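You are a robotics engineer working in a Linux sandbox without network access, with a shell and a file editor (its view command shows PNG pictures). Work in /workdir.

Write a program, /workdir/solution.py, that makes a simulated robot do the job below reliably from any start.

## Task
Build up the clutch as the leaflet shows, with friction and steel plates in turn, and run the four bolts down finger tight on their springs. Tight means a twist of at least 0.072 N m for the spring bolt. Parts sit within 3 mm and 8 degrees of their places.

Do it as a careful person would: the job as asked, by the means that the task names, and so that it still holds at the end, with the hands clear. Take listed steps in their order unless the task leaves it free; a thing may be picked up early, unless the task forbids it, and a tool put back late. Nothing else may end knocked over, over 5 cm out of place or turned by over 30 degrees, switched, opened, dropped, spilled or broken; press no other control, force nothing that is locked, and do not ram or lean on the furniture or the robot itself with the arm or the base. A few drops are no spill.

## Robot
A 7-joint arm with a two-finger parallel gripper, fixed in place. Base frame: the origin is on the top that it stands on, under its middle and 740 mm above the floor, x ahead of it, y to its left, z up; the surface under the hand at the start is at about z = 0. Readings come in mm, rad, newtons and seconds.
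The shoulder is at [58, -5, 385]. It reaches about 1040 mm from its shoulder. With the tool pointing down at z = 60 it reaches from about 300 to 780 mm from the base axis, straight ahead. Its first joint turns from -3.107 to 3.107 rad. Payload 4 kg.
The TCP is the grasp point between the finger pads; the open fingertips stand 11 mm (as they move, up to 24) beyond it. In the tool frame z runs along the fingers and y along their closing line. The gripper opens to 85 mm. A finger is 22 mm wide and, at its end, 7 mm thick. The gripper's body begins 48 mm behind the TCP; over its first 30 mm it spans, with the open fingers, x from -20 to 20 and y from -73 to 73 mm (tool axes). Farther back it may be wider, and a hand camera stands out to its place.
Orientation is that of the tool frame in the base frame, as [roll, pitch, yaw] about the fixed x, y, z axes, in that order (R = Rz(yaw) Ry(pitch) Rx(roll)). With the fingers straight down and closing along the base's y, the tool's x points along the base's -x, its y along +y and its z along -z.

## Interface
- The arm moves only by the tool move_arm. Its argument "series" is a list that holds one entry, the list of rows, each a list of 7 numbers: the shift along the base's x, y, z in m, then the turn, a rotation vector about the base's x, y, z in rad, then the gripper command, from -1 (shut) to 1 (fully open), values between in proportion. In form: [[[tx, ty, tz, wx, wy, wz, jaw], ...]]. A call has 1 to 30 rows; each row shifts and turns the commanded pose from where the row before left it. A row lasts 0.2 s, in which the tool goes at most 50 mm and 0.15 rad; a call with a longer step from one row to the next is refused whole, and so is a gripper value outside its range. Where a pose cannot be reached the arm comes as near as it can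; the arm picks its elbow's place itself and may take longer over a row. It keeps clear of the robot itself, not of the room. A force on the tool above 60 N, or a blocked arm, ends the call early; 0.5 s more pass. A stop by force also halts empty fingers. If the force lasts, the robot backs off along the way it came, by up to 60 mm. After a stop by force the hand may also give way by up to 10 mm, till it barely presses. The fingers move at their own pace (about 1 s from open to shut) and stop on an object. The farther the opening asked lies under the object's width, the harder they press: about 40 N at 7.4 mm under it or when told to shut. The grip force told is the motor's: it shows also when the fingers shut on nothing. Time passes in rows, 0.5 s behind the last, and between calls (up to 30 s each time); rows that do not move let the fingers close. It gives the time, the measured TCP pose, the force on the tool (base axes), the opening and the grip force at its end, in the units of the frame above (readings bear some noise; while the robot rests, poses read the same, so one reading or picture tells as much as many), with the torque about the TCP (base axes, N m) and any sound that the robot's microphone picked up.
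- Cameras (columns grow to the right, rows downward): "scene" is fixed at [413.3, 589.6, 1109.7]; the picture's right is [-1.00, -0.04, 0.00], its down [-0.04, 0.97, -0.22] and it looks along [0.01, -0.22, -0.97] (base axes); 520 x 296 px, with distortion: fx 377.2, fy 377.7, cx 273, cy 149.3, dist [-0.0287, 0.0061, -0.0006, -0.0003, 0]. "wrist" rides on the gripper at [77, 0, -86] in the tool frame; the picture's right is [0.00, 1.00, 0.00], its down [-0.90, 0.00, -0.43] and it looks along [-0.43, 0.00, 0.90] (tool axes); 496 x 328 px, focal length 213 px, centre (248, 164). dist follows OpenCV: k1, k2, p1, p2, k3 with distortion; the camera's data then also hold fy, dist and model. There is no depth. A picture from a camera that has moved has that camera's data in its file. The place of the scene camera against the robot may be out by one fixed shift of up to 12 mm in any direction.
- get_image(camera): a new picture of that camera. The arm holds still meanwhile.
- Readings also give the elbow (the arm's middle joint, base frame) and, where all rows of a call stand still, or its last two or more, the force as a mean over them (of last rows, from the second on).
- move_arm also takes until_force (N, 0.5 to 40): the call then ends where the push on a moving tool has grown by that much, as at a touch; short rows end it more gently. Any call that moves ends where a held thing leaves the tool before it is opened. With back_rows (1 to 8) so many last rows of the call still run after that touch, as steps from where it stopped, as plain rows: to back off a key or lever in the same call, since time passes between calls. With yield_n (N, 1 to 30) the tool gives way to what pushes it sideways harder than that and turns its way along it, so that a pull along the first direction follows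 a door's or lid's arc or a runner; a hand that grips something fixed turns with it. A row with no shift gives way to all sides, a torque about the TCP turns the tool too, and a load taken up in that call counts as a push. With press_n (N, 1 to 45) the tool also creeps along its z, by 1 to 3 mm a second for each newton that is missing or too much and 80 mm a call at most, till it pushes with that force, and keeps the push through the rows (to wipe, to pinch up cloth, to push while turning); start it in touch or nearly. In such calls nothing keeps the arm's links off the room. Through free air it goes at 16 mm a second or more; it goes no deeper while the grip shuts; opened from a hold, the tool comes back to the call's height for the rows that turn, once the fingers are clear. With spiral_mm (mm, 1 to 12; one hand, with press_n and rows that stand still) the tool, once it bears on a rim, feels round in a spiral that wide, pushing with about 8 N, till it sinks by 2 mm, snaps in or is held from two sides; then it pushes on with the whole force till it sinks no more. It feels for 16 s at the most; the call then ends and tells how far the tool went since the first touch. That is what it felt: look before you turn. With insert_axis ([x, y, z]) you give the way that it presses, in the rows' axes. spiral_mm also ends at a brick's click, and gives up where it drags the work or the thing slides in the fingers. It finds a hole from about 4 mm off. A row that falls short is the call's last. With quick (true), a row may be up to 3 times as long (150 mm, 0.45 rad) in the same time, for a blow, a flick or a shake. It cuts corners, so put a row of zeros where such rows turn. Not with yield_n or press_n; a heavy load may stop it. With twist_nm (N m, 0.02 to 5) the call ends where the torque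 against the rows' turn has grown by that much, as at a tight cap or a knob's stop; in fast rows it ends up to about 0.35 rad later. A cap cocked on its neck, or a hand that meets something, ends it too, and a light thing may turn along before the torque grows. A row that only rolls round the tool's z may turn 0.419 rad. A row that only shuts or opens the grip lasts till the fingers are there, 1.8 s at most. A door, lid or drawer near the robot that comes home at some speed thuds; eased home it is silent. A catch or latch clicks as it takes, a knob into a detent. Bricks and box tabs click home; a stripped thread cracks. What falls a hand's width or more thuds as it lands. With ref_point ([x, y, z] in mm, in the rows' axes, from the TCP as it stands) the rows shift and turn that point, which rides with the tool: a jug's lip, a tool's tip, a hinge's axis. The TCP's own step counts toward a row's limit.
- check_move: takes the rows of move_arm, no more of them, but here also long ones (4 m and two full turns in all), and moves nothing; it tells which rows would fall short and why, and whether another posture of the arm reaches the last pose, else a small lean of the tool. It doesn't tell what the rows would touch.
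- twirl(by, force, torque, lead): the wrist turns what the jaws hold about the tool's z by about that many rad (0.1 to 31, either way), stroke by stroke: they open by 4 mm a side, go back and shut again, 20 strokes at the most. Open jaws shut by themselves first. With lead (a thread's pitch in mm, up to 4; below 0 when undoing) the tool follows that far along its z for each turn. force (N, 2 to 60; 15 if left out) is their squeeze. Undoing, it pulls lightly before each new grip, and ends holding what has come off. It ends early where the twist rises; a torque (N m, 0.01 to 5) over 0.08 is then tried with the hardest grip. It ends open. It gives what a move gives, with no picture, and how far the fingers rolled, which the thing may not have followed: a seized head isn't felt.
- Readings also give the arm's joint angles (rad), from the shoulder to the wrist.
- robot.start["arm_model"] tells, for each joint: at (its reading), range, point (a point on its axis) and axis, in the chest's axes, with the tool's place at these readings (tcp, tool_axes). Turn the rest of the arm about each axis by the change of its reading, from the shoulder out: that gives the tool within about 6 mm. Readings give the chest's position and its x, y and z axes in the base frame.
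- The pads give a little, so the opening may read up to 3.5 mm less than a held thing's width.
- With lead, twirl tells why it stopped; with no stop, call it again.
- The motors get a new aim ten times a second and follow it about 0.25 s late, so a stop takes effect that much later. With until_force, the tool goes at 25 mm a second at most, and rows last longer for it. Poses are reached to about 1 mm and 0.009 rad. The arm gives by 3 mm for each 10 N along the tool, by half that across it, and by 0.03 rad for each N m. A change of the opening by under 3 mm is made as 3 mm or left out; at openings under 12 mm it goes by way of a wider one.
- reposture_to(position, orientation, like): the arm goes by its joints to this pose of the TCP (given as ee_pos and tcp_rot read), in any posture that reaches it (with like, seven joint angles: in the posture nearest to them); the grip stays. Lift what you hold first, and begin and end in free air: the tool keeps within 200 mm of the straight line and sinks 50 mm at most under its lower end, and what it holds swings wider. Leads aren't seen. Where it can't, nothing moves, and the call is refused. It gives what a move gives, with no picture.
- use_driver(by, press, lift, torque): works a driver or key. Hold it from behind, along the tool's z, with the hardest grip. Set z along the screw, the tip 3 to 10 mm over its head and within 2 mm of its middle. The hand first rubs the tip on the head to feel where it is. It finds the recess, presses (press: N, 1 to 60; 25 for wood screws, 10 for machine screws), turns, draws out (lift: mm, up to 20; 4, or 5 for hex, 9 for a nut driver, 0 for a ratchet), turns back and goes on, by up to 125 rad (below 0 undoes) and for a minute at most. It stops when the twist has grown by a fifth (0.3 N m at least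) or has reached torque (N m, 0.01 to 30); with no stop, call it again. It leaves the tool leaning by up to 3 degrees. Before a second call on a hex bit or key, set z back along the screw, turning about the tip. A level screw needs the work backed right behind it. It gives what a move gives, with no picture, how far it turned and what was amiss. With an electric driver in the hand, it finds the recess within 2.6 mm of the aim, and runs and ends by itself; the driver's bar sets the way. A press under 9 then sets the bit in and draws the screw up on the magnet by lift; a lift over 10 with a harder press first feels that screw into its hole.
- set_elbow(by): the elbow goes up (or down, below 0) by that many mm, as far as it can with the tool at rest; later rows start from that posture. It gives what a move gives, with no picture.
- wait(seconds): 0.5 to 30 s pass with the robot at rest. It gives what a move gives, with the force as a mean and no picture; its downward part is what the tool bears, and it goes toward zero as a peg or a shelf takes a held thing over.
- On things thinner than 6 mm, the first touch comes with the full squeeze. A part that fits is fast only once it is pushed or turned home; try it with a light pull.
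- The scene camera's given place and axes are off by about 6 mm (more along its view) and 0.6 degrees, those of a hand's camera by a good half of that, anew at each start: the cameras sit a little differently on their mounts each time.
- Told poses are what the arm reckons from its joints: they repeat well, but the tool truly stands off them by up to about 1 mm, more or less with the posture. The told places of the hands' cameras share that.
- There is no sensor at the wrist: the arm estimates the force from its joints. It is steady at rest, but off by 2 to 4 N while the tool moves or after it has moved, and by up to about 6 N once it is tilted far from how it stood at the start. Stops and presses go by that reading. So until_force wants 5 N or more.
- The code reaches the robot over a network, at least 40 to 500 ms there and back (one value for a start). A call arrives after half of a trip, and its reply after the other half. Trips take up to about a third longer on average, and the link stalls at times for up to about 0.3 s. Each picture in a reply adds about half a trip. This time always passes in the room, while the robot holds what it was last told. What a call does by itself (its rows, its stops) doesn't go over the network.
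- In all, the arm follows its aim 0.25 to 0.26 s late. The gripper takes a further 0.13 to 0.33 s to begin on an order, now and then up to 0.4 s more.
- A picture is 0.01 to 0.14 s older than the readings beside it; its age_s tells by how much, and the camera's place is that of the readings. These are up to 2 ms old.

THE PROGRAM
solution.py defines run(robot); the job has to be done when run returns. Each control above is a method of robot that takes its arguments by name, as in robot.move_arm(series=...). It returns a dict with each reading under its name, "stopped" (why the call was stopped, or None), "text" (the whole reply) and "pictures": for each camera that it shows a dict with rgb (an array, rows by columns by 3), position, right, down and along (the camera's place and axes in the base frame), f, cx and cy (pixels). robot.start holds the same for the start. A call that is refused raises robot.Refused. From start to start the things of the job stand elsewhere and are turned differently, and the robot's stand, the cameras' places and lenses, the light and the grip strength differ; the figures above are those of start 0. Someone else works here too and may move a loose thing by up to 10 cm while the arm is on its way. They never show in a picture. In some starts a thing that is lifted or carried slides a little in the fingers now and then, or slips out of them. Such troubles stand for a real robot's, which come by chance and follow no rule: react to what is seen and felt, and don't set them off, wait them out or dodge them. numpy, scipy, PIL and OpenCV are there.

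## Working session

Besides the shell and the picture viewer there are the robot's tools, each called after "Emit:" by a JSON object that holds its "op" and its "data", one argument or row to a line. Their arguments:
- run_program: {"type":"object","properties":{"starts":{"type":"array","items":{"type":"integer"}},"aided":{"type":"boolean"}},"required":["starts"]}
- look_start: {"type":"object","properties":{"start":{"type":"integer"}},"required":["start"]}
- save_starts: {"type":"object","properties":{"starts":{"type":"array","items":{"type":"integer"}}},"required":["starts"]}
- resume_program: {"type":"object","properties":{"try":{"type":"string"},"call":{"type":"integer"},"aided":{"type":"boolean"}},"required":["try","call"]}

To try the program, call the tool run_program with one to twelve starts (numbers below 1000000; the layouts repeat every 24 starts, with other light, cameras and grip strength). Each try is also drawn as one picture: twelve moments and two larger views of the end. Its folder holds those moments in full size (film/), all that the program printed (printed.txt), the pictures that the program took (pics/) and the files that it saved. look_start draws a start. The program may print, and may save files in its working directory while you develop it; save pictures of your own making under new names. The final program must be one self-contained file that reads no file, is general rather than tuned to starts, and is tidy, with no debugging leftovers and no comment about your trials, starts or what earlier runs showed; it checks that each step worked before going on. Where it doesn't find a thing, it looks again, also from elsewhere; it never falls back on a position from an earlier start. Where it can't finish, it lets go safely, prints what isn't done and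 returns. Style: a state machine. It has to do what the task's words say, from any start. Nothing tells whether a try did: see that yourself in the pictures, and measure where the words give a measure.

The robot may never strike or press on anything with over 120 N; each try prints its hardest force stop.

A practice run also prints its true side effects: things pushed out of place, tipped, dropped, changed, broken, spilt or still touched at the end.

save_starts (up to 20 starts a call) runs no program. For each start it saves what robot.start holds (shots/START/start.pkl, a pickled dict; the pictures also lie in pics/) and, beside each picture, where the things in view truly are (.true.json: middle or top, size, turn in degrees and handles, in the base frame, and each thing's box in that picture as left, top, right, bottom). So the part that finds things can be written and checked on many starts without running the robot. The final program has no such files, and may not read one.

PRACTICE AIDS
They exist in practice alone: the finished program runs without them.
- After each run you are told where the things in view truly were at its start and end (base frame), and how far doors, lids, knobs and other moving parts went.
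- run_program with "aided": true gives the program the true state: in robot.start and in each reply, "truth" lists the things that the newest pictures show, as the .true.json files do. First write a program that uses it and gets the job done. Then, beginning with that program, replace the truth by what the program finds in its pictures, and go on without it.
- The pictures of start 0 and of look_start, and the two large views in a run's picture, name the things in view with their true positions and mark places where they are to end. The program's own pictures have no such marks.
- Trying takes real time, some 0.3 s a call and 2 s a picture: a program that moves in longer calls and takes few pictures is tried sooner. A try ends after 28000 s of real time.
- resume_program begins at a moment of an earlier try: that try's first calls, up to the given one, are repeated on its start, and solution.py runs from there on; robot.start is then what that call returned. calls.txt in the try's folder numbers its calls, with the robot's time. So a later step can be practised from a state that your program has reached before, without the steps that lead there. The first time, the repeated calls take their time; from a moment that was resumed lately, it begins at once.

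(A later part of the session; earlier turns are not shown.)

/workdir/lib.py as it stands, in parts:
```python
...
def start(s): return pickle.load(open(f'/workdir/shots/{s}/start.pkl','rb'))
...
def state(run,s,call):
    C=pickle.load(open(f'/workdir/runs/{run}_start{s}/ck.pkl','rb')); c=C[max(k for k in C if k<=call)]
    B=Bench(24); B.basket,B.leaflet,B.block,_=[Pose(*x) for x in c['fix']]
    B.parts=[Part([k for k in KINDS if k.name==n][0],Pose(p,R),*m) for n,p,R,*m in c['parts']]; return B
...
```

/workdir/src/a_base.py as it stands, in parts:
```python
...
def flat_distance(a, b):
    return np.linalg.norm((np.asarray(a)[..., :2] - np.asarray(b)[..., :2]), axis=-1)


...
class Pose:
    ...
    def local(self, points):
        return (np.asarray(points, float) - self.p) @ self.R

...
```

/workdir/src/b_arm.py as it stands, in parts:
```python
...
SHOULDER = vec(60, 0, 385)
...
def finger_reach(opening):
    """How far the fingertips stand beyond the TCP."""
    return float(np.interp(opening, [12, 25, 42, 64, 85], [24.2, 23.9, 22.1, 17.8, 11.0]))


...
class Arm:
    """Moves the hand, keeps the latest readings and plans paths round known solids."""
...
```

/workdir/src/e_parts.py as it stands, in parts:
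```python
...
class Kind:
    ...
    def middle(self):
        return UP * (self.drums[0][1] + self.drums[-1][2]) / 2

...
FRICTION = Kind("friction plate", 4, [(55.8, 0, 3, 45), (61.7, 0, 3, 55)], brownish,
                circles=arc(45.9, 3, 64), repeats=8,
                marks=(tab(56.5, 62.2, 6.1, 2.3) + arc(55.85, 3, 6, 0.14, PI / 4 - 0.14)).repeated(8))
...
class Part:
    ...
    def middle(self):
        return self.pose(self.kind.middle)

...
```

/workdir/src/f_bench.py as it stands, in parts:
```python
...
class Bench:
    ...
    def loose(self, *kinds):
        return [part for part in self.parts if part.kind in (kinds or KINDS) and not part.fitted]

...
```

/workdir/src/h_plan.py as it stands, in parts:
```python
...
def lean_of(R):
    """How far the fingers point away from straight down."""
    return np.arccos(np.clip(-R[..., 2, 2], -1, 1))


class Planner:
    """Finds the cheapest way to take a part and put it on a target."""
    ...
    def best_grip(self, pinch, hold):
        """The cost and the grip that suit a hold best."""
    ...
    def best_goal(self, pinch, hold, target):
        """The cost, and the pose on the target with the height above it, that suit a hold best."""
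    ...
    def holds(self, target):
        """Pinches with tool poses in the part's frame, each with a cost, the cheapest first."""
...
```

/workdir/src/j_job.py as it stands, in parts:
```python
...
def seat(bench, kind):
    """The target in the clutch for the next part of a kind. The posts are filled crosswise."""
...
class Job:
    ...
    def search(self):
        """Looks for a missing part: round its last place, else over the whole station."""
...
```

Emit:
{"op": "run_program", "data": {
  "starts": [0,1,4,7,8,10,11,12,16,19,20,21],
  "aided": true
}}

```text
start 0: the program ran to its end; ended at 2255 s after 897 calls; force stops 0; side effects: none; picture: runs/016_start0/film.png
truly, at the start (base frame, mm): friction plate middle [780.0, 346.0, 14.0], turned -158.0 degrees; steel plate middle [193.0, 429.0, 13.0], turned -176.0 degrees; friction plate middle [624.0, 348.0, 14.0], turned -158.0 degrees; steel plate middle [46.0, 447.0, 18.0], turned -155.0 degrees; friction plate middle [778.0, 190.0, 14.0], turned -158.0 degrees; steel plate middle [173.0, 274.0, 13.0], turned -132.0 degrees; friction plate middle [622.0, 192.0, 14.0], turned -158.0 degrees; clutch pressure plate middle [18.0, 405.0, 21.0], turned 125.0 degrees; release bearing middle [292.0, 399.0, 24.0], turned -175.0 degrees; lifter pin middle [512.0, 299.0, 12.0], turned -117.0 degrees; clutch spring middle [475.0, 414.0, 34.0], turned -175.0 degrees; clutch spring middle [429.0, 410.0, 34.0], turned -175.0 degrees; clutch spring middle [383.0, 406.0, 34.0], turned -175.0 degrees; clutch spring middle [338.0, 402.0, 34.0], turned -175.0 degrees; spring bolt middle [581.0, 543.0, 10.0], turned -14.0 degrees; spring bolt middle [402.0, 103.0, 10.0], turned -148.0 degrees
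truly, at the end (base frame, mm): friction plate middle [390.0, 230.0, 57.0], turned -90.0 degrees; clutch pressure plate middle [390.0, 230.0, 67.0], turned 91.0 degrees; release bearing middle [390.0, 230.0, 76.0], turned 155.0 degrees; lifter pin middle [390.0, 231.0, 79.0], turned -100.0 degrees; spring bolt middle [410.0, 210.0, 88.0], turned -33.0 degrees; spring bolt middle [370.0, 250.0, 88.0], turned -1.0 degrees; spring bolt middle [370.0, 210.0, 88.0], turned 118.0 degrees; spring bolt middle [410.0, 250.0, 89.0], turned -107.0 degrees; clutch leaflet middle [355.0, -23.0, 133.0], turned 179.0 degrees; spring block middle [385.0, 384.0, 14.0], turned -176.0 degrees; friction plate rest middle [701.0, 269.0, 6.0], turned 179.0 degrees; steel plate rest middle [109.0, 361.0, 6.0], turned 173.0 degrees

start 1: the program ran to its end; ended at 1994 s after 500 calls; force stops 0; side effects: none; picture: runs/016_start1/film.png
truly, at the start (base frame, mm): friction plate middle [178.0, 837.0, 14.0], turned -86.0 degrees; steel plate middle [192.0, 232.0, 13.0], turned -77.0 degrees; friction plate middle [128.0, 689.0, 14.0], turned -86.0 degrees; steel plate middle [199.0, 84.0, 13.0], turned -55.0 degrees; friction plate middle [326.0, 788.0, 14.0], turned -86.0 degrees; steel plate middle [348.0, 239.0, 13.0], turned -33.0 degrees; friction plate middle [276.0, 640.0, 14.0], turned -86.0 degrees; clutch pressure plate middle [287.0, 39.0, 22.0], turned 68.0 degrees; release bearing middle [140.0, 340.0, 24.0], turned -89.0 degrees; lifter pin middle [424.0, 521.0, 12.0], turned 126.0 degrees; clutch spring middle [135.0, 524.0, 34.0], turned -89.0 degrees; clutch spring middle [136.0, 478.0, 34.0], turned -89.0 degrees; clutch spring middle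 [137.0, 432.0, 34.0], turned -89.0 degrees; clutch spring middle [138.0, 386.0, 34.0], turned -89.0 degrees; spring bolt middle [407.0, 350.0, 10.0], turned 151.0 degrees; spring bolt middle [309.0, 553.0, 10.0], turned -161.0 degrees
truly, at the end (base frame, mm): friction plate middle [178.0, 837.0, 14.0], turned -86.0 degrees; steel plate middle [320.0, 440.0, 50.0], turned 1.0 degrees; steel plate middle [199.0, 84.0, 13.0], turned -55.0 degrees; friction plate middle [326.0, 788.0, 14.0], turned -86.0 degrees; friction plate middle [320.0, 440.0, 48.0], turned -45.0 degrees; clutch pressure plate middle [-20.0, 511.0, 9.0], turned 180.0 degrees; clutch spring middle [135.0, 524.0, 34.0], turned -89.0 degrees; spring bolt middle [309.0, 553.0, 10.0], turned -161.0 degrees; spring bolt middle [257.0, 348.0, 12.0], turned -103.0 degrees; friction plate rest middle [227.0, 738.0, 6.0], turned -108.0 degrees; spring block middle [160.0, 432.0, 14.0], turned -89.0 degrees; address label middle [228.0, 1145.0, 75.0], turned -90.0 degrees; label feeder middle [276.0, 1145.0, 38.0], turned -90.0 degrees

start 4: the program ran to its end; ended at 1761 s after 426 calls; force stops 0; side effects: none; picture: runs/016_start4/film.png
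truly, at the start (base frame, mm): friction plate middle [241.0, 811.0, 14.0], turned -87.0 degrees; steel plate middle [263.0, 162.0, 13.0], turned -73.0 degrees; friction plate middle [189.0, 664.0, 14.0], turned -87.0 degrees; steel plate middle [278.0, 15.0, 13.0], turned -51.0 degrees; friction plate middle [388.0, 759.0, 14.0], turned -87.0 degrees; steel plate middle [418.0, 178.0, 13.0], turned -29.0 degrees; friction plate middle [336.0, 612.0, 14.0], turned -87.0 degrees; clutch pressure plate middle [311.0, 100.0, 23.0], turned 87.0 degrees; release bearing middle [206.0, 279.0, 24.0], turned -89.0 degrees; lifter pin middle [348.0, 321.0, 20.0], turned -169.0 degrees; clutch spring middle [201.0, 463.0, 34.0], turned -89.0 degrees; clutch spring middle [202.0, 417.0, 34.0], turned -89.0 degrees; clutch spring middle [203.0, 371.0, 34.0], turned -89.0 degrees; clutch spring middle [205.0, 325.0, 34.0], turned -89.0 degrees; spring bolt middle [497.0, 370.0, 10.0], turned 8.0 degrees; spring bolt middle [404.0, 505.0, 10.0], turned 123.0 degrees
truly, at the end (base frame, mm): friction plate middle [241.0, 811.0, 14.0], turned -87.0 degrees; steel plate middle [370.0, 390.0, 50.0], turned -89.0 degrees; steel plate middle [278.0, 15.0, 13.0], turned -51.0 degrees; friction plate middle [388.0, 759.0, 14.0], turned -87.0 degrees; friction plate middle [370.0, 390.0, 48.0], turned -90.0 degrees; clutch pressure plate middle [61.0, 510.0, 9.0], turned 180.0 degrees; lifter pin middle [348.0, 321.0, 20.0], turned -169.0 degrees; clutch spring middle [201.0, 463.0, 34.0], turned -89.0 degrees; spring bolt middle [497.0, 370.0, 10.0], turned 8.0 degrees; spring bolt middle [404.0, 505.0, 10.0], turned 123.0 degrees; spring bolt middle [291.0, 346.0, 10.0], turned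 -122.0 degrees; friction plate rest middle [288.0, 712.0, 6.0], turned -109.0 degrees; address label middle [278.0, 1095.0, 75.0], turned -90.0 degrees; label feeder middle [326.0, 1095.0, 38.0], turned -90.0 degrees; brown mailer right inner wall middle [202.0, 1188.0, 2.0], turned to 0.0 degrees (shut 90.0, open 0.0); spring block middle [226.0, 372.0, 14.0], turned -89.0 degrees
truly, parts that move: brown mailer right inner wall turns from 90 (shut) to 0 (open) degrees: 0 at the start, 0 to 0 on the way, 0 at the end

start 7: the program ran to its end; ended at 806 s after 419 calls; force stops 0; side effects: none; picture: runs/016_start7/film.png
truly, at the start (base frame, mm): friction plate middle [16.0, 259.0, 14.0], turned 12.0 degrees; steel plate middle [644.0, 174.0, 13.0], turned 17.0 degrees; friction plate middle [170.0, 232.0, 14.0], turned 12.0 degrees; steel plate middle [791.0, 189.0, 13.0], turned 39.0 degrees; friction plate middle [43.0, 413.0, 14.0], turned 12.0 degrees; steel plate middle [628.0, 329.0, 13.0], turned 61.0 degrees; friction plate middle [197.0, 385.0, 14.0], turned 12.0 degrees; clutch pressure plate middle [656.0, 257.0, 23.0], turned 121.0 degrees; release bearing middle [502.0, 197.0, 24.0], turned 0.0 degrees; lifter pin middle [318.0, 286.0, 12.0], turned 161.0 degrees; clutch spring middle [318.0, 197.0, 34.0], turned 0.0 degrees; clutch spring middle [364.0, 197.0, 34.0], turned 0.0 degrees; clutch spring middle [410.0, 197.0, 34.0], turned 0.0 degrees; clutch spring middle [456.0, 197.0, 34.0], turned 0.0 degrees; spring bolt middle [303.0, 139.0, 10.0], turned -114.0 degrees; spring bolt middle [519.0, 341.0, 10.0], turned 147.0 degrees
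truly, at the end (base frame, mm): friction plate middle [410.0, 370.0, 57.0], turned 0.0 degrees; clutch pressure plate middle [410.0, 369.0, 67.0], turned 90.0 degrees; release bearing middle [413.0, 361.0, 80.0], turned -14.0 degrees; lifter pin middle [318.0, 286.0, 12.0], turned 161.0 degrees; clutch spring middle [318.0, 197.0, 34.0], turned 0.0 degrees; clutch spring middle [364.0, 197.0, 34.0], turned 0.0 degrees; spring bolt middle [303.0, 139.0, 10.0], turned -114.0 degrees; spring bolt middle [519.0, 341.0, 10.0], turned 147.0 degrees; spring bolt middle [359.0, 139.0, 10.0], turned 124.0 degrees; medium mainshaft gear middle [915.0, 220.0, 8.0], turned 0.0 degrees; small mainshaft gear middle [990.0, 220.0, 8.0], turned 0.0 degrees; steel plate rest middle [710.0, 259.0, 6.0], turned 6.0 degrees; shift fork middle [975.0, 309.0, 8.0], turned 90.0 degrees; kick pinion middle [915.0, 350.0, 5.0], turned 0.0 degrees; large mainshaft gear middle [1065.0, 220.0, 7.0], turned 0.0 degrees; shift fork middle [1060.0, 299.0, 8.0], turned 90.0 degrees

start 8: the program ran to its end; ended at 2503 s after 1058 calls; force stops 0; side effects: none; picture: runs/016_start8/film.png
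truly, at the start (base frame, mm): friction plate middle [206.0, 200.0, 14.0], turned -43.0 degrees; steel plate middle [554.0, -321.0, 13.0], turned -34.0 degrees; friction plate middle [270.0, 58.0, 14.0], turned -43.0 degrees; steel plate middle [660.0, -425.0, 13.0], turned -12.0 degrees; friction plate middle [348.0, 265.0, 14.0], turned -43.0 degrees; steel plate middle [664.0, -209.0, 13.0], turned 10.0 degrees; friction plate middle [412.0, 123.0, 14.0], turned -43.0 degrees; clutch pressure plate middle [660.0, -441.0, 23.0], turned 52.0 degrees; release bearing middle [494.0, -216.0, 24.0], turned -45.0 degrees; lifter pin middle [336.0, -222.0, 12.0], turned -52.0 degrees; clutch spring middle [364.0, -86.0, 34.0], turned -45.0 degrees; clutch spring middle [397.0, -118.0, 34.0], turned -45.0 degrees; clutch spring middle [429.0, -151.0, 34.0], turned -45.0 degrees; clutch spring middle [462.0, -183.0, 34.0], turned -45.0 degrees; spring bolt middle [535.0, 53.0, 18.0], turned -111.0 degrees; spring bolt middle [623.0, 67.0, 10.0], turned -30.0 degrees
truly, at the end (base frame, mm): friction plate middle [552.0, -28.0, 57.0], turned -46.0 degrees; clutch pressure plate middle [552.0, -29.0, 67.0], turned 136.0 degrees; release bearing middle [552.0, -29.0, 76.0], turned 13.0 degrees; lifter pin middle [552.0, -29.0, 79.0], turned -9.0 degrees; spring bolt middle [552.0, 0.0, 88.0], turned 175.0 degrees; spring bolt middle [524.0, -28.0, 89.0], turned 109.0 degrees; spring bolt middle [552.0, -56.0, 88.0], turned 130.0 degrees; spring bolt middle [580.0, -28.0, 89.0], turned 104.0 degrees; spring block middle [445.0, -134.0, 14.0], turned -45.0 degrees; clutch leaflet middle [732.0, 151.0, 133.0], turned -45.0 degrees; friction plate rest middle [308.0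, 166.0, 6.0], turned -66.0 degrees; steel plate rest middle [662.0, -317.0, 6.0], turned -44.0 degrees
truly, parts that move: brown mailer right inner wall turns from 90 (shut) to 0 (open) degrees: 0 at the start, 0 to 0 on the way, 0 at the end

start 10: the program ran to its end; ended at 1763 s after 1105 calls; force stops 0; side effects: none; picture: runs/016_start10/film.png
truly, at the start (base frame, mm): friction plate middle [291.0, 693.0, 14.0], turned -73.0 degrees; steel plate middle [265.0, 82.0, 13.0], turned -81.0 degrees; friction plate middle [276.0, 537.0, 14.0], turned -73.0 degrees; steel plate middle [260.0, -66.0, 19.0], turned -60.0 degrees; friction plate middle [446.0, 678.0, 14.0], turned -73.0 degrees; steel plate middle [421.0, 77.0, 13.0], turned -37.0 degrees; friction plate middle [431.0, 522.0, 14.0], turned -73.0 degrees; clutch pressure plate middle [306.0, -73.0, 20.0], turned -50.0 degrees; release bearing middle [197.0, 198.0, 24.0], turned -90.0 degrees; lifter pin middle [479.0, 314.0, 12.0], turned 166.0 degrees; clutch spring middle [197.0, 382.0, 34.0], turned -90.0 degrees; clutch spring middle [197.0, 336.0, 34.0], turned -90.0 degrees; clutch spring middle [197.0, 290.0, 34.0], turned -90.0 degrees; clutch spring middle [197.0, 244.0, 34.0], turned -90.0 degrees; spring bolt middle [112.0, 249.0, 10.0], turned -34.0 degrees; spring bolt middle [116.0, 300.0, 10.0], turned 25.0 degrees
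truly, at the end (base frame, mm): friction plate middle [370.0, 290.0, 57.0], turned -180.0 degrees; clutch pressure plate middle [370.0, 291.0, 67.0], turned 0.0 degrees; release bearing middle [370.0, 291.0, 76.0], turned -76.0 degrees; lifter pin middle [60.0, 452.0, 12.0], turned -124.0 degrees; clutch spring middle [197.0, 382.0, 34.0], turned -90.0 degrees; clutch spring middle [197.0, 336.0, 34.0], turned -90.0 degrees; clutch spring middle [197.0, 290.0, 34.0], turned -90.0 degrees; clutch spring middle [197.0, 244.0, 34.0], turned -90.0 degrees; spring bolt middle [112.0, 249.0, 10.0], turned -34.0 degrees; spring bolt middle [84.0, 379.0, 10.0], turned -91.0 degrees; spring bolt middle [285.0, 279.0, 10.0], turned 76.0 degrees; spring block middle [220.0, 290.0, 14.0], turned -90.0 degrees; friction plate rest middle [361.0, 608.0, 6.0], turned -95.0 degrees

start 11: the program ran to its end; ended at 2482 s after 904 calls; force stops 0; side effects: none; picture: runs/016_start11/film.png
truly, at the start (base frame, mm): friction plate middle [345.0, -760.0, 14.0], turned 110.0 degrees; steel plate middle [416.0, -187.0, 13.0], turned 96.0 degrees; friction plate middle [353.0, -604.0, 14.0], turned 110.0 degrees; steel plate middle [429.0, -40.0, 13.0], turned 118.0 degrees; friction plate middle [189.0, -753.0, 14.0], turned 110.0 degrees; steel plate middle [260.0, -173.0, 13.0], turned 140.0 degrees; friction plate middle [197.0, -597.0, 14.0], turned 110.0 degrees; clutch pressure plate middle [393.0, 53.0, 17.0], turned -86.0 degrees; release bearing middle [403.0, -298.0, 24.0], turned 90.0 degrees; lifter pin middle [524.0, -430.0, 12.0], turned -171.0 degrees; clutch spring middle [403.0, -482.0, 34.0], turned 90.0 degrees; clutch spring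 middle [403.0, -436.0, 34.0], turned 90.0 degrees; clutch spring middle [403.0, -390.0, 34.0], turned 90.0 degrees; clutch spring middle [403.0, -344.0, 34.0], turned 90.0 degrees; spring bolt middle [529.0, -389.0, 10.0], turned -5.0 degrees; spring bolt middle [146.0, -260.0, 10.0], turned 140.0 degrees
truly, at the end (base frame, mm): friction plate middle [230.0, -390.0, 57.0], turned 180.0 degrees; clutch pressure plate middle [230.0, -391.0, 67.0], turned 180.0 degrees; release bearing middle [230.0, -391.0, 76.0], turned 79.0 degrees; lifter pin middle [230.0, -391.0, 79.0], turned 161.0 degrees; spring bolt middle [210.0, -370.0, 88.0], turned 14.0 degrees; spring bolt middle [249.0, -410.0, 89.0], turned -111.0 degrees; spring bolt middle [210.0, -410.0, 88.0], turned -83.0 degrees; spring bolt middle [249.0, -370.0, 89.0], turned 164.0 degrees; clutch leaflet middle [-30.0, -390.0, 133.0], turned 89.0 degrees; spring block middle [379.0, -392.0, 14.0], turned 90.0 degrees; friction plate rest middle [271.0, -678.0, 6.0], turned 87.0 degrees; steel plate rest middle [345.0, -106.0, 6.0], turned 85.0 degrees

start 12: the program ran to its end; ended at 1333 s after 577 calls; force stops 0; side effects: none; picture: runs/016_start12/film.png
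truly, at the start (base frame, mm): friction plate middle [613.0, 430.0, 14.0], turned -127.0 degrees; steel plate middle [261.0, -57.0, 13.0], turned -122.0 degrees; friction plate middle [479.0, 351.0, 14.0], turned -127.0 degrees; steel plate middle [161.0, -166.0, 13.0], turned -100.0 degrees; friction plate middle [693.0, 296.0, 14.0], turned -127.0 degrees; steel plate middle [376.0, -163.0, 13.0], turned -78.0 degrees; friction plate middle [559.0, 216.0, 14.0], turned -127.0 degrees; clutch pressure plate middle [353.0, -326.0, 9.0], turned -28.0 degrees; release bearing middle [293.0, 56.0, 24.0], turned -134.0 degrees; lifter pin middle [242.0, 207.0, 12.0], turned -36.0 degrees; clutch spring middle [421.0, 188.0, 34.0], turned -134.0 degrees; clutch spring middle [389.0, 155.0, 34.0], turned -134.0 degrees; clutch spring middle [357.0, 122.0, 34.0], turned -134.0 degrees; clutch spring middle [325.0, 89.0, 34.0], turned -134.0 degrees; spring bolt middle [389.0, -30.0, 12.0], turned -102.0 degrees; spring bolt middle [531.0, 123.0, 10.0], turned 161.0 degrees
truly, at the end (base frame, mm): friction plate middle [613.0, 430.0, 14.0], turned -127.0 degrees; steel plate middle [467.0, 14.0, 59.0], turned -124.0 degrees; friction plate middle [467.0, 14.0, 48.0], turned -135.0 degrees; steel plate middle [161.0, -166.0, 13.0], turned -100.0 degrees; friction plate middle [693.0, 296.0, 14.0], turned -127.0 degrees; steel plate middle [467.0, 14.0, 46.0], turned -75.0 degrees; clutch pressure plate middle [353.0, -326.0, 9.0], turned -28.0 degrees; release bearing middle [293.0, 56.0, 24.0], turned -134.0 degrees; lifter pin middle [242.0, 207.0, 12.0], turned -36.0 degrees; clutch spring middle [421.0, 188.0, 34.0], turned -134.0 degrees; clutch spring middle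 [389.0, 155.0, 34.0], turned -134.0 degrees; clutch spring middle [357.0, 122.0, 34.0], turned -134.0 degrees; clutch spring middle [325.0, 89.0, 34.0], turned -134.0 degrees; spring bolt middle [389.0, -30.0, 12.0], turned -102.0 degrees; spring bolt middle [531.0, 123.0, 10.0], turned 161.0 degrees; spring bolt middle [497.0, -86.0, 10.0], turned -45.0 degrees

start 16: the program ran to its end; ended at 1010 s after 487 calls; force stops 0; side effects: none; picture: runs/016_start16/film.png
truly, at the start (base frame, mm): friction plate middle [785.0, -245.0, 14.0], turned -167.0 degrees; steel plate middle [193.0, -206.0, 13.0], turned -170.0 degrees; friction plate middle [631.0, -219.0, 14.0], turned -167.0 degrees; friction plate middle [759.0, -398.0, 14.0], turned -167.0 degrees; steel plate middle [192.0, -362.0, 13.0], turned -126.0 degrees; friction plate middle [605.0, -373.0, 14.0], turned -167.0 degrees; clutch pressure plate middle [88.0, -443.0, 15.0], turned 33.0 degrees; release bearing middle [298.0, -197.0, 24.0], turned -180.0 degrees; lifter pin middle [504.0, -354.0, 12.0], turned -108.0 degrees; clutch spring middle [482.0, -197.0, 34.0], turned -180.0 degrees; clutch spring middle [436.0, -197.0, 34.0], turned -180.0 degrees; clutch spring middle [390.0, -197.0, 34.0], turned -180.0 degrees; clutch spring middle [344.0, -197.0, 34.0], turned -180.0 degrees; spring bolt middle [423.0, -271.0, 7.0], turned -12.0 degrees; spring bolt middle [478.0, -337.0, 12.0], turned 35.0 degrees; spring bolt middle [418.0, -93.0, 10.0], turned 127.0 degrees
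truly, at the end (base frame, mm): friction plate middle [785.0, -245.0, 14.0], turned -167.0 degrees; steel plate middle [390.0, -370.0, 50.0], turned 178.0 degrees; steel plate middle [448.0, -10.0, 1.0], turned -150.0 degrees; friction plate middle [390.0, -370.0, 53.0], turned 136.0 degrees; clutch pressure plate middle [88.0, -443.0, 15.0], turned 33.0 degrees; spring bolt middle [418.0, -93.0, 10.0], turned 127.0 degrees; spring block middle [390.0, -220.0, 14.0], turned -180.0 degrees; friction plate rest middle [695.0, -309.0, 6.0], turned 171.0 degrees

start 19: the program ran to its end; ended at 3018 s after 674 calls; force stops 0; side effects: none; picture: runs/016_start19/film.png
truly, at the start (base frame, mm): friction plate middle [801.0, 372.0, 14.0], turned -121.0 degrees; steel plate middle [325.0, 13.0, 13.0], turned -124.0 degrees; friction plate middle [676.0, 278.0, 14.0], turned -121.0 degrees; steel plate middle [221.0, -92.0, 13.0], turned -102.0 degrees; friction plate middle [895.0, 247.0, 14.0], turned -121.0 degrees; steel plate middle [436.0, -97.0, 13.0], turned -80.0 degrees; friction plate middle [770.0, 153.0, 14.0], turned -121.0 degrees; clutch pressure plate middle [329.0, -6.0, 23.0], turned -17.0 degrees; release bearing middle [385.0, 107.0, 24.0], turned -135.0 degrees; lifter pin middle [501.0, 99.0, 12.0], turned 98.0 degrees; clutch spring middle [516.0, 237.0, 34.0], turned -135.0 degrees; clutch spring middle [483.0, 204.0, 34.0], turned -135.0 degrees; clutch spring middle [450.0, 172.0, 34.0], turned -135.0 degrees; clutch spring middle [418.0, 139.0, 34.0], turned -135.0 degrees; spring bolt middle [471.0, 325.0, 10.0], turned -64.0 degrees; spring bolt middle [604.0, -83.0, 10.0], turned -47.0 degrees
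truly, at the end (base frame, mm): friction plate middle [801.0, 372.0, 14.0], turned -120.0 degrees; steel plate middle [573.0, 49.0, 55.0], turned -135.0 degrees; clutch pressure plate middle [352.0, 289.0, 9.0], turned 33.0 degrees; release bearing middle [385.0, 107.0, 24.0], turned -135.0 degrees; clutch spring middle [516.0, 237.0, 34.0], turned -135.0 degrees; clutch spring middle [483.0, 204.0, 34.0], turned -135.0 degrees; clutch spring middle [450.0, 172.0, 34.0], turned -135.0 degrees; clutch spring middle [418.0, 139.0, 34.0], turned -135.0 degrees; spring bolt middle [471.0, 325.0, 10.0], turned -64.0 degrees; spring bolt middle [338.0, 150.0, 10.0], turned -100.0 degrees; friction plate rest middle [786.0, 263.0, 6.0], turned -143.0 degrees; address label middle [1006.0, 613.0, 75.0], turned -135.0 degrees; label feeder middle [1040.0, 579.0, 38.0], turned -135.0 degrees; spring block middle [467.0, 155.0, 14.0], turned -135.0 degrees

start 20: the program ran to its end; ended at 1125 s after 601 calls; force stops 0; side effects: none; picture: runs/016_start20/film.png
truly, at the start (base frame, mm): friction plate middle [671.0, 362.0, 14.0], turned -156.0 degrees; steel plate middle [93.0, 425.0, 13.0], turned -180.0 degrees; friction plate middle [515.0, 357.0, 14.0], turned -156.0 degrees; steel plate middle [-52.0, 453.0, 13.0], turned -158.0 degrees; friction plate middle [676.0, 206.0, 14.0], turned -156.0 degrees; steel plate middle [64.0, 272.0, 13.0], turned -136.0 degrees; friction plate middle [520.0, 201.0, 14.0], turned -156.0 degrees; clutch pressure plate middle [-51.0, 275.0, 21.0], turned 106.0 degrees; release bearing middle [198.0, 403.0, 24.0], turned -180.0 degrees; lifter pin middle [286.0, 119.0, 12.0], turned 30.0 degrees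; clutch spring middle [382.0, 403.0, 34.0], turned 180.0 degrees; clutch spring middle [336.0, 403.0, 34.0], turned 180.0 degrees; clutch spring middle [290.0, 403.0, 34.0], turned 180.0 degrees; clutch spring middle [244.0, 403.0, 34.0], turned 180.0 degrees; spring bolt middle [341.0, 454.0, 10.0], turned -69.0 degrees; spring bolt middle [196.0, 291.0, 10.0], turned -96.0 degrees
truly, at the end (base frame, mm): friction plate middle [290.0, 230.0, 57.0], turned 0.0 degrees; friction plate middle [290.0, 230.0, 43.0], turned -135.0 degrees; friction plate middle [290.0, 230.0, 52.0], turned 180.0 degrees; friction plate middle [290.0, 230.0, 48.0], turned 180.0 degrees; clutch pressure plate middle [289.0, 230.0, 67.0], turned 90.0 degrees; release bearing middle [289.0, 229.0, 76.0], turned 148.0 degrees; lifter pin middle [289.0, 230.0, 79.0], turned 0.0 degrees; clutch spring middle [310.0, 210.0, 77.0], turned -135.0 degrees; clutch spring middle [271.0, 210.0, 77.0], turned -149.0 degrees; clutch spring middle [310.0, 250.0, 77.0], turned -165.0 degrees; clutch spring middle [271.0, 250.0, 77.0], turned 103.0 degrees; spring bolt middle [341.0, 454.0, 10.0], turned -69.0 degrees; spring bolt middle [188.0, 512.0, 7.0], turned -177.0 degrees; spring bolt middle [310.0, 250.0, 89.0], turned 20.0 degrees; spring bolt middle [426.0, 479.0, 10.0], turned 149.0 degrees; spring block middle [290.0, 380.0, 14.0], turned 180.0 degrees

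start 21: the program ran to its end; ended at 2376 s after 948 calls; force stops 0; side effects: none; picture: runs/016_start21/film.png
truly, at the start (base frame, mm): friction plate middle [709.0, 353.0, 14.0], turned -114.0 degrees; steel plate middle [308.0, -82.0, 13.0], turned -115.0 degrees; friction plate middle [596.0, 246.0, 14.0], turned -114.0 degrees; steel plate middle [221.0, -202.0, 13.0], turned -93.0 degrees; friction plate middle [816.0, 239.0, 14.0], turned -114.0 degrees; steel plate middle [434.0, -173.0, 13.0], turned -71.0 degrees; friction plate middle [703.0, 132.0, 14.0], turned -114.0 degrees; clutch pressure plate middle [459.0, -59.0, 19.0], turned -98.0 degrees; release bearing middle [350.0, 71.0, 24.0], turned -135.0 degrees; lifter pin middle [362.0, 185.0, 12.0], turned -115.0 degrees; clutch spring middle [480.0, 201.0, 34.0], turned -135.0 degrees; clutch spring middle [448.0, 169.0, 34.0], turned -135.0 degrees; clutch spring middle [415.0, 136.0, 34.0], turned -135.0 degrees; clutch spring middle [383.0, 104.0, 34.0], turned -135.0 degrees; spring bolt middle [391.0, 233.0, 10.0], turned 88.0 degrees; spring bolt middle [521.0, 119.0, 10.0], turned -2.0 degrees
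truly, at the end (base frame, mm): friction plate middle [537.0, 14.0, 57.0], turned -90.0 degrees; clutch pressure plate middle [538.0, 13.0, 67.0], turned 135.0 degrees; release bearing middle [537.0, 14.0, 76.0], turned -121.0 degrees; lifter pin middle [537.0, 14.0, 79.0], turned -129.0 degrees; spring bolt middle [537.0, -14.0, 89.0], turned 98.0 degrees; spring bolt middle [537.0, 42.0, 89.0], turned 131.0 degrees; spring bolt middle [565.0, 14.0, 89.0], turned 141.0 degrees; spring bolt middle [509.0, 14.0, 89.0], turned 40.0 degrees; spring block middle [431.0, 120.0, 14.0], turned -135.0 degrees; clutch leaflet middle [685.0, -205.0, 133.0], turned -135.0 degrees; friction plate rest middle [706.0, 242.0, 6.0], turned -137.0 degrees; steel plate rest middle [327.0, -188.0, 6.0], turned -126.0 degrees
```

```bash
cd /workdir && cat > summ.py <<'E'
import sys,glob,re,collections
run=sys.argv[1]
for d in sorted(glob.glob(f'runs/{run}_start*'),key=lambda d:int(d.split('start')[1])):
    s=d.split('start')[1]
    if len(sys.argv)>2 and s not in sys.argv[2:]: continue
    L=[l.rstrip() for l in open(d+'/printed.txt') if l.strip()]
    C=collections.OrderedDict()
    for i,l in enumerate(L):
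        if l.startswith('Trouble'):
            p=L[i-1]; m=re.match(r"(#\d+/\d+) \S+ !! (\w+) \('?([a-z]*)[^,]*, (\d+)\)",p)
            k=(m.group(2),m.group(4),l[9:90]) if m else ('?','?',l[9:90])
            C.setdefault(k,[]).append(m.group(1) if m else '')
        if re.search(r' check .* False False',l): C.setdefault(('check','',l.split(' check ')[1]),[]).append(l.split()[0])
        if '!!BUG' in l: C.setdefault(('BUG','',''),[]).append(str(i))
    end=[l for l in L if ' end ' in l]
    print(s,'OK' if any(l.startswith('The clutch is') for l in L) else 'FAIL',end[-1] if end else '')
    for k,v in C.items(): print('    ',*k,v[0],'x%d'%len(v) if len(v)>1 else '')
E
python summ.py 016
```

```text
0 OK #897/205 2254s end 18 cpu 119.17
     put 15 the part slipped out of the fingers #584/145 
1 FAIL #500/138 1993s end 4 cpu 841.20
     plan 4 no way to grip the friction plate #187/47 x41
4 FAIL #426/126 1761s end 4 cpu 819.34
     plan 4 no way to grip the friction plate #174/46 x41
7 FAIL #419/121 806s end 8 cpu 111.12
     put 0 the part slipped out of the fingers #62/20 
     inspect 0 the friction plate is not where it was thought to be #73/24 
     check  release bearing False False inspect #342/92 x2
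     inspect 8 the release bearing is not where it was thought to be #350/96 x3
     inspect 8 no view of a place #418/121 x33
8 OK #1058/247 2503s end 18 cpu 167.81
     put 13 the part slipped out of the fingers #428/114 
     check  spring False False inspect #438/118 
     inspect 13 the spring is not where it was thought to be #446/122 
     put 14 the part slipped out of the fingers #528/142 
     inspect 14 the bolt is not where it was thought to be #548/146 
     inspect 17 the bolt is not where it was thought to be #947/218 x2
10 FAIL #1105/243 1763s end 9 cpu 274.03
11 OK #904/216 2481s end 18 cpu 118.90
     pick 0 the friction plate is not seen where it was #55/19 
     put 3 the part slipped out of the fingers #165/46 
     inspect 3 the steel plate is not where it was thought to be #175/50 
     put 15 the bolt has slid in the fingers #636/164 
12 FAIL #577/170 1333s end 3 cpu 262.36
     check  friction plate False False ease #62/21 
     check  steel plate False False ease #107/32 x22
     check  steel plate False False plan #228/62 x10
     plan 3 no way to grip the steel plate #228/62 x9
16 FAIL #487/115 1010s end 5 cpu 171.70
     put 2 injected #100/30 
     put 5 injected #204/55 
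     pick 5 the steel plate was not gripped as planned #215/58 x20
     ? ? a move was stopped: stopped in row 2: the held thing left the tool; the commanded  
19 FAIL #674/241 3018s end 6 cpu 1348.55
     plan 4 no way to grip the friction plate #172/46 x31
     put 4 the friction plate is not seen in the fingers #355/106 x3
     put 4 the friction plate cannot be put on the mat as it is held #362/108 
     plan 6 no way to grip the friction plate #467/143 x41
20 FAIL #601/141 1124s end 15 cpu 208.97
     inspect 15 no view of a place #600/141 x38
21 OK #948/207 2376s end 18 cpu 112.49
     pick 7 the part slipped out of the fingers #261/68 
     pick 17 the bolt is not seen where it was #850/189 
```

```bash
cd /workdir && cat > lg.py <<'E'
import sys,re
run,s,a,b=sys.argv[1],sys.argv[2],int(sys.argv[3]),int(sys.argv[4]); on=False
for l in open(f'runs/{run}_start{s}/printed.txt'):
    m=re.match(r'#(\d+)/',l)
    if m: on=a<=int(m.group(1))<=b
    if on and l.strip() and not (len(sys.argv)>5 and re.search(sys.argv[5],l)): print(re.sub(r'^(#\S+) \d+s',r'\1',l.rstrip()).replace('clutch ','').replace(' plate','').replace('release ','').replace('lifter ','')[:170])
E
echo 7; python lg.py 016 7 310 420 | head -48; echo 10;  python lg.py 016 10 345 440 'hover|drift'| head -50
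```

```text
7
#310/83 seat pressure 0.74 0 [0.7 0.2 -0.5 | 0.1 0.2 0.3]
#310/83 check pressure True False choose
#314/85 measure bearing 2 0.73 [-90.0 173.3 21.4] 0.00
#314/85 ===== 8 bearing [-90.0 173.3 21.4] tilt 0 2
      T bearing [-91.4 174.4 24.0] yaw 180 tilt 0
#314/85 plan basket 0.00 w 26.00 36.00 lean 0.00 [0.0 0.0 20.8] t 0.57
#318/86 hover bearing 1.00 [0.3 -0.7 0.0 | 0.0 0.0 0.0]
#321/86 grip 25.70 26.00 [-0.4 0.9 -0.2 | -0.0 -0.0 -0.1]
#324/87 hold bearing 2 0.74 0.85 [-0.1 -0.4 -1.3 | 0.0 -1.8 0.0] 25.70
#326/88 hold bearing 2 0.96 0.96 [-0.1 -0.1 -0.0 | 0.0 0.0 0.0] 25.70
#326/88 drift 0.91 [0.3 0.1 0.2 | 0.0 0.0 0.1]
#330/88 down False [1.1 0.1 -2.0 | -0.0 0.1 0.1] [-1.0 -1.6 2.9]
#331/88 spiral [2.4 -9.2 -2.3 | 0.2 -0.4 -0.1] [2.6 -1.7 8.4]
#338/90 seat bearing 0.38 0 [0.4 0.6 25.5 | -0.9 0.3 -0.0]
#342/92 seat bearing 0.46 0 [-0.4 -0.2 8.3 | 1.0 0.9 -0.0]
#342/92 check bearing False False inspect
      T bearing [-3.3 9.9 80.0] yaw 166 tilt 0
#346/94 measure bearing 2 0.40 [-1.2 9.3 101.8] 0.00
#348/95 measure bearing 3 0.39 [1.6 20.8 95.7] 0.00
#350/96 measure bearing 2 0.37 [2.1 -3.1 96.7] 0.00
#350/96 !! inspect ('bearing', 8) tcp [-3.2 1.6 153.7] w 85.10
Trouble: the bearing is not where it was thought to be
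#350/96 search []
#360/101 search [('rel', [0, 0, 76])]
#364/103 seat bearing 0.42 0 [1.1 0.9 4.3 | 0.5 0.7 0.0]
#368/105 seat bearing 0.45 0 [-1.4 -0.5 4.9 | 0.3 0.2 0.0]
#368/105 check bearing False False inspect
      T bearing [-3.3 9.9 80.0] yaw 166 tilt 0
#372/107 measure bearing 2 0.46 [-10.2 7.3 94.2] 0.00
#374/108 measure bearing 3 0.41 [7.7 6.8 95.2] 0.00
#376/109 measure bearing 2 0.42 [14.9 -8.8 94.2] 0.00
#376/109 !! inspect ('bearing', 8) tcp [0.6 3.1 153.9] w 85.10
Trouble: the bearing is not where it was thought to be
#376/109 search []
#394/114 search [('rel', [-501, 153, 18])]
#402/116 measure bearing 2 0.42 [-499.6 156.7 15.8] 0.00
#407/117 measure bearing 3 0.41 [-503.5 152.3 12.1] 0.00
#412/118 measure bearing 2 0.43 [-498.1 149.4 15.7] 0.00
#412/118 !! inspect ('bearing', 8) tcp [-460.7 191.6 70.4] w 85.10
Trouble: the bearing is not where it was thought to be
#418/121 search [('rel', [-655, 148, 10])]
#418/121 !! inspect ('bearing', 8) tcp [-434.3 218.3 141.5] w 85.10
Trouble: no view of a place
#418/121 !! inspect ('bearing', 8) tcp [-434.3 218.3 141.5] w 85.10
Trouble: no view of a place
#418/121 !! inspect ('bearing', 8) tcp [-434.3 218.3 141.5] w 85.10
Trouble: no view of a place
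#418/121 !! inspect ('bearing', 8) tcp [-434.3 218.3 141.5] w 85.10
10
#349/90 grip 14.80 15.00 [0.4 -0.8 -0.0 | 0.1 -0.1 0.1]
#352/91 hold pin 2 0.75 0.75 [-1.2 -1.0 0.3 | 0.0 0.0 0.0] 14.80
#356/91 down False [-0.2 0.2 0.0 | -0.0 -0.0 -0.1] [-0.7 -0.8 -0.2]
#363/93 measure pin 2 0.79 [159.8 310.7 11.5] 180.00
#363/93 ===== 9 pin [159.8 310.7 11.5] tilt 180 2
      T pin [159.3 310.4 12.0] yaw 105 tilt 180
#363/93 plan mat 180.00 w 15.00 25.00 lean 0.00 [0.0 0.0 17.1] t 8.89
#370/94 grip 14.80 15.00 [-1.2 -0.1 -0.2 | -0.2 -0.3 -0.1]
#373/95 hold pin 2 0.89 0.89 [-0.0 -0.1 0.1 | 0.0 0.0 0.0] 14.80
#378/95 down False [0.2 0.2 0.5 | -0.0 -0.1 -0.2] [-1.9 0.1 -1.8]
#385/97 measure pin 2 0.80 [160.0 310.1 11.5] 180.00
#385/97 ===== 9 pin [160.0 310.1 11.5] tilt 180 2
      T pin [159.3 309.4 12.0] yaw 121 tilt 180
#385/97 plan mat 180.00 w 15.00 25.00 lean 0.00 [0.0 0.0 17.1] t 3.73
#391/98 grip 14.80 15.00 [0.5 0.2 0.5 | 0.0 -0.1 -0.1]
#394/99 hold pin 2 0.77 0.77 [-0.1 -0.8 0.3 | 0.0 0.0 0.0] 14.80
#398/99 down False [0.4 0.4 -0.6 | -0.1 -0.1 0.2] [-1.1 -1.5 0.8]
#405/101 measure pin 2 0.80 [161.1 309.7 11.5] 180.00
#405/101 ===== 9 pin [161.1 309.7 11.5] tilt 180 2
      T pin [160.3 309.4 12.0] yaw 136 tilt 180
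#405/101 plan mat 180.00 w 15.00 25.00 lean 0.00 [0.0 0.0 17.1] t 11.28
#411/102 grip 14.80 15.00 [0.1 -0.1 -0.2 | -0.1 0.1 -0.1]
#414/103 hold pin 2 0.92 0.92 [0.0 -0.1 0.1 | 0.0 0.0 0.0] 14.80
#418/103 down False [0.2 0.3 -0.6 | 0.0 -0.0 0.0] [-0.4 0.6 0.1]
#425/105 measure pin 2 0.81 [160.3 310.2 11.5] 180.00
#425/105 ===== 9 pin [160.3 310.2 11.5] tilt 180 2
      T pin [159.3 309.4 12.0] yaw 136 tilt 180
#425/105 plan mat 180.00 w 15.00 25.00 lean 0.00 [0.0 0.0 17.1] t 7.76
#431/106 grip 14.80 15.00 [-0.7 -0.1 -0.0 | 0.1 0.0 -0.1]
#434/107 hold pin 2 0.76 0.76 [-0.3 -0.8 0.3 | 0.0 0.0 0.0] 14.80
#437/107 down False [0.1 -0.2 -0.4 | 0.0 -0.0 0.0] [-1.0 -0.9 -0.6]
```

```bash
cd /workdir && cat > t18.py <<'E'
exec(open('lib.py').read())
import sys
class Fake:
    class Refused(Exception): pass
for s,call in ((1,190),(4,180),(19,180)):
    B=state('016',s,call); r=Fake(); r.start=start(s); arm=Arm(r,B.airspace)
    for part in B.loose(FRICTION):
        pl=Planner(arm,B,part); tg=seat(B,FRICTION); out=[]
        for cost,pinch,hold in pl.holds(tg):
            lean=np.degrees(lean_of(hold.R)); 
            t,g=pl.best_grip(pinch,hold)
            if g: c,ch=pl.best_goal(pinch,hold,tg); out.append('w%.0f l%.0f d%.1f cam%+d %s'%(pinch.width,lean,finger_reach(pinch.width)-hold.local(pinch.frame.p)[2],np.sign(hold.R[2,0]),'%.1f'%ch[1] if ch else 'X'))
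        print(s,part.middle.round(),flat_distance(part.middle,SHOULDER).round(),len(out),out[:8])
E
python t18.py; python lg.py 016 19 345 366
```

```text
1 [326. 788.  14.] 832.0 318 ['w12 l20 d7.5 cam-1 5.8', 'w12 l20 d7.5 cam+1 5.8', 'w12 l20 d7.5 cam+1 5.8', 'w12 l20 d7.5 cam-1 5.8', 'w12 l25 d7.5 cam-1 5.9', 'w12 l25 d7.5 cam+1 5.9', 'w12 l25 d7.5 cam+1 5.9', 'w12 l25 d7.5 cam-1 5.9']
1 [176. 837.  17.] 845.0 284 ['w12 l25 d7.5 cam-1 5.9', 'w12 l25 d7.5 cam+1 5.9', 'w12 l25 d7.5 cam+1 5.9', 'w12 l25 d7.5 cam-1 5.9', 'w12 l30 d7.5 cam-1 6.5', 'w12 l30 d7.5 cam+1 6.5', 'w12 l30 d7.5 cam+1 6.5', 'w12 l30 d7.5 cam-1 6.5']
4 [389. 761.  14.] 829.0 318 ['w12 l20 d7.5 cam-1 5.8', 'w12 l20 d7.5 cam+1 5.8', 'w12 l20 d7.5 cam+1 5.8', 'w12 l20 d7.5 cam-1 5.8', 'w12 l25 d7.5 cam-1 5.9', 'w12 l25 d7.5 cam+1 5.9', 'w12 l25 d7.5 cam+1 5.9', 'w12 l25 d7.5 cam-1 5.9']
4 [239. 811.  15.] 830.0 320 ['w12 l20 d7.5 cam-1 5.8', 'w12 l20 d7.5 cam+1 5.8', 'w12 l20 d7.5 cam+1 5.8', 'w12 l20 d7.5 cam-1 5.8', 'w12 l25 d7.5 cam-1 5.9', 'w12 l25 d7.5 cam+1 5.9', 'w12 l25 d7.5 cam+1 5.9', 'w12 l25 d7.5 cam-1 5.9']
19 [801. 371.  14.] 829.0 320 ['w12 l20 d7.5 cam-1 5.8', 'w12 l20 d7.5 cam+1 5.8', 'w12 l20 d7.5 cam+1 5.8', 'w12 l20 d7.5 cam-1 5.8', 'w12 l25 d7.5 cam-1 5.9', 'w12 l25 d7.5 cam+1 5.9', 'w12 l25 d7.5 cam+1 5.9', 'w12 l25 d7.5 cam-1 5.9']
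19 [895. 246.  14.] 870.0 224 ['w12 l30 d7.5 cam-1 6.5', 'w12 l30 d7.5 cam+1 6.5', 'w12 l30 d7.5 cam+1 6.5', 'w12 l30 d7.5 cam-1 6.5', 'w12 l30 d6.0 cam-1 5.7', 'w12 l30 d6.0 cam+1 5.7', 'w12 l30 d6.0 cam+1 5.7', 'w12 l30 d6.0 cam-1 5.7']
#346/104 hover friction 0.71 [-0.3 0.4 -0.6 | 2.1 -1.3 0.2]
#349/104 grip 16.00 18.10 [-0.0 -1.0 1.2 | 0.2 -0.4 -0.3]
#352/105 hold friction 31 0.40 0.40 [-1.4 1.3 2.2 | -1.8 -0.3 0.9] 16.00
#355/106 hold friction 31 0.36 0.36 [0.1 1.3 0.4 | 0.6 1.0 0.2] 16.00
#355/106 !! put ('friction', 4) tcp [-26.6 48.9 128.2] w 16.00
Trouble: the friction is not seen in the fingers
#358/107 hold friction 31 0.36 0.39 [5.7 -1.1 -1.0 | 0.0 0.3 -1.0] 16.00
#358/107 !! put ('friction', 4) tcp [-26.2 48.9 128.5] w 16.00
Trouble: the friction is not seen in the fingers
#361/108 hold friction 31 0.35 0.37 [4.1 -1.3 2.3 | 3.0 -1.0 0.6] 16.00
#361/108 !! put ('friction', 4) tcp [-26.9 48.1 128.0] w 16.00
Trouble: the friction is not seen in the fingers
#362/108 !! put ('friction', 4) tcp [-26.7 48.2 168.8] w 16.00
Trouble: the friction cannot be put on the mat as it is held
#366/108 down False [0.2 -0.0 0.7 | 0.2 -0.3 -0.1] [2.0 0.9 0.8]
```

```bash
cd /workdir && for s in 0 8 10 11 20 21; do echo "-- $s"; grep -h "hold bear\|hold bolt\|down\|spiral\|pull\|plan" runs/016_start$s/printed.txt | awk '/plan/{t=$4} /hold/{k=$4} /down/{d=$0} /spiral/{print k,t,d; print "        ",$0} /pull/{print "        ",$0}' | sed 's/#[0-9\/]* [0-9]*s //; s/ | [^]]*\]/]/; s/stopped in row/r/' | cut -c1-75 | paste -sd' ' | sed 's/  */ /g; s/ \(bolt\|bearing\|release\) b/\n\1 b/g' | cut -c1-230 | head -4; done; grep -h "twirl" runs/016_start0/printed.txt | cut -c1-150 | head -9
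```

```text
-- 0
 basket down False [0.2 0.7 -2.1] [-2.6 0.4 7.3] spiral [-1.9 0.9 -1.9] [-0.6 -0.8 0.6] r 2: it sank and bears agai
bolt basket down True [-0.0 0.4 -0.1] [-1.1 0.3 3.1] spiral [0.2 0.4 -1.3] [-3.8 2.0 9.9] pull [-0.4 -0.5 -0.1] [-0.6 0.7 1.5] r 4: the force on the tool ch
bolt basket down True [0.5 0.2 -0.7] [0.1 -2.8 2.0] spiral [0.5 0.2 -1.0] [1.3 -2.2 5.4] pull [0.0 0.8 -0.1] [2.5 -1.8 0.7] r 3: the force on the tool chan
bolt basket down True [0.3 0.5 -0.2] [1.2 -2.3 1.8] spiral [0.2 0.4 -1.1] [1.7 -3.0 8.2] pull [0.0 0.1 0.0] [1.7 -0.8 0.5] r 3: the force on the tool chang
-- 8
 basket down True [-0.1 -0.3 7.4] [-1.3 -0.8 0.2] spiral [-3.8 0.1 -5.5] [-2.1 2.0 1.0] r 2: it sank and bears again
bolt basket down True [0.1 -0.2 -0.8] [-0.6 -0.1 1.6] spiral [-0.4 -0.3 -1.0] [0.6 -0.3 0.4] r 2: it sank and bears agai pull [-0.3 -0.6 0.0] [-0.9 0.1 0.9] r 3: the force on the tool cha
bolt basket down True [-1.1 -0.7 -0.6] [-2.2 -0.9 1.9] spiral [-1.6 -0.8 -0.8] [-2.5 1.7 0.2] r 2: it sank and bears agai pull [0.0 -0.2 -0.3] [-1.6 3.0 0.6] r 3: the force on the tool cha
bolt basket down True [-1.3 -0.5 -1.0] [-2.5 0.7 -0.3] spiral [-1.8 -0.6 -1.2] [-2.1 1.1 0.2] r 2: it sank and bears agai pull [0.1 1.1 0.2] [0.0 1.4 1.9] r 3: the force on the tool change
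-- 10

-- 11
 basket down True [0.2 -0.7 -0.6] [-0.3 -1.1 1.3] spiral [-1.5 4.0 -1.7] [6.4 -9.6 4.5]
bolt basket down True [0.3 -0.5 -0.3] [-0.2 -1.0 0.1] spiral [0.2 -0.6 -0.7] [1.5 0.9 3.7] pull [0.1 -0.1 0.0] [1.7 -1.3 0.6] r 3: the force on the tool chan
bolt basket down True [0.6 -0.3 -0.8] [1.3 -3.0 1.9] spiral [0.9 -0.6 -1.0] [0.7 -1.3 1.3] r 2: it sank and bears again pull [-0.4 0.0 0.0] [-0.9 0.1 0.0] r 3: the force on the tool chan
bolt basket down True [0.1 0.3 -1.1] [-0.3 -1.5 1.9] spiral [-0.0 -0.0 -1.5] [1.9 -0.3 6.1] pull [-0.3 -0.5 0.2] [0.3 -1.4 1.6] r 3: the force on the tool cha
-- 20
 basket down True [-0.2 0.2 -2.3] [-2.9 -0.6 3.6] spiral [-2.0 0.5 -2.4] [-0.4 -0.8 2.5] r 2: it sank and bears agai
bolt basket down True [-0.1 -0.1 3.0] [0.1 -1.0 4.2] spiral [-1.9 1.7 -0.6] [-0.9 -0.5 3.8] r 2: it sank and bears agai pull [0.3 -0.2 1.9] [-1.8 -1.8 4.0] r 3: the force on the tool cha
-- 21
 basket down False [0.5 0.3 -1.7] [-1.5 -1.5 5.7] spiral [-0.6 -1.7 -1.9] [1.4 8.9 7.8] basket down True [0.0 0.0 20.2] [0.4 0.5 0.5] spiral [-1.8 -0.1 -2.4] [0.3 -1.1 2.5] r 2: it sank and bears agai
bolt basket down True [-0.1 0.5 -0.9] [1.8 -0.8 0.6] spiral [-0.1 0.2 -1.4] [1.0 12.5 7.2] pull [0.2 0.0 0.0] [-1.9 -0.1 1.1] r 4: the force on the tool chan
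bolt basket down True [0.1 0.2 -0.2] [0.4 0.0 1.3] spiral [-0.0 -0.3 -1.0] [-0.5 11.0 9.3] pull [-0.1 -0.2 -0.1] [-0.2 0.6 2.9] r 3: the force on the tool ch
bolt basket down True [0.3 1.3 -0.5] [0.6 -0.7 2.6] spiral [0.3 1.0 -0.8] [1.2 7.1 8.4] pull [-0.4 0.1 -0.1] [-0.6 1.1 2.8] r 4: the force on the tool cha
#529/135 897s twirl 7.99 [0.6 -0.4 6.8] 0.48 18.80 
#531/135 941s twirl 7.99 [0.5 -0.8 5.9] 0.64 18.80 
#533/135 976s twirl 7.99 [0.4 -0.4 3.9] 0.27 18.80 
#535/135 1020s twirl 7.99 [0.3 -0.7 2.1] 0.57 18.80 
#537/135 1050s twirl 4.40 [0.1 -0.6 1.8] 0.79 18.80 the twist at the wrist rose to the torque asked for
#539/135 1063s twirl 0.04 [0.2 -0.5 1.7] 0.21 18.80 the twist at the wrist rose to the torque asked for
#677/162 1328s twirl 7.99 [-0.2 -0.7 7.2] 0.41 20.70 
#679/162 1363s twirl 7.99 [-0.1 -0.5 4.6] 0.38 18.80 
#681/162 1407s twirl 7.99 [0.1 -0.1 4.1] 0.29 18.80 
```

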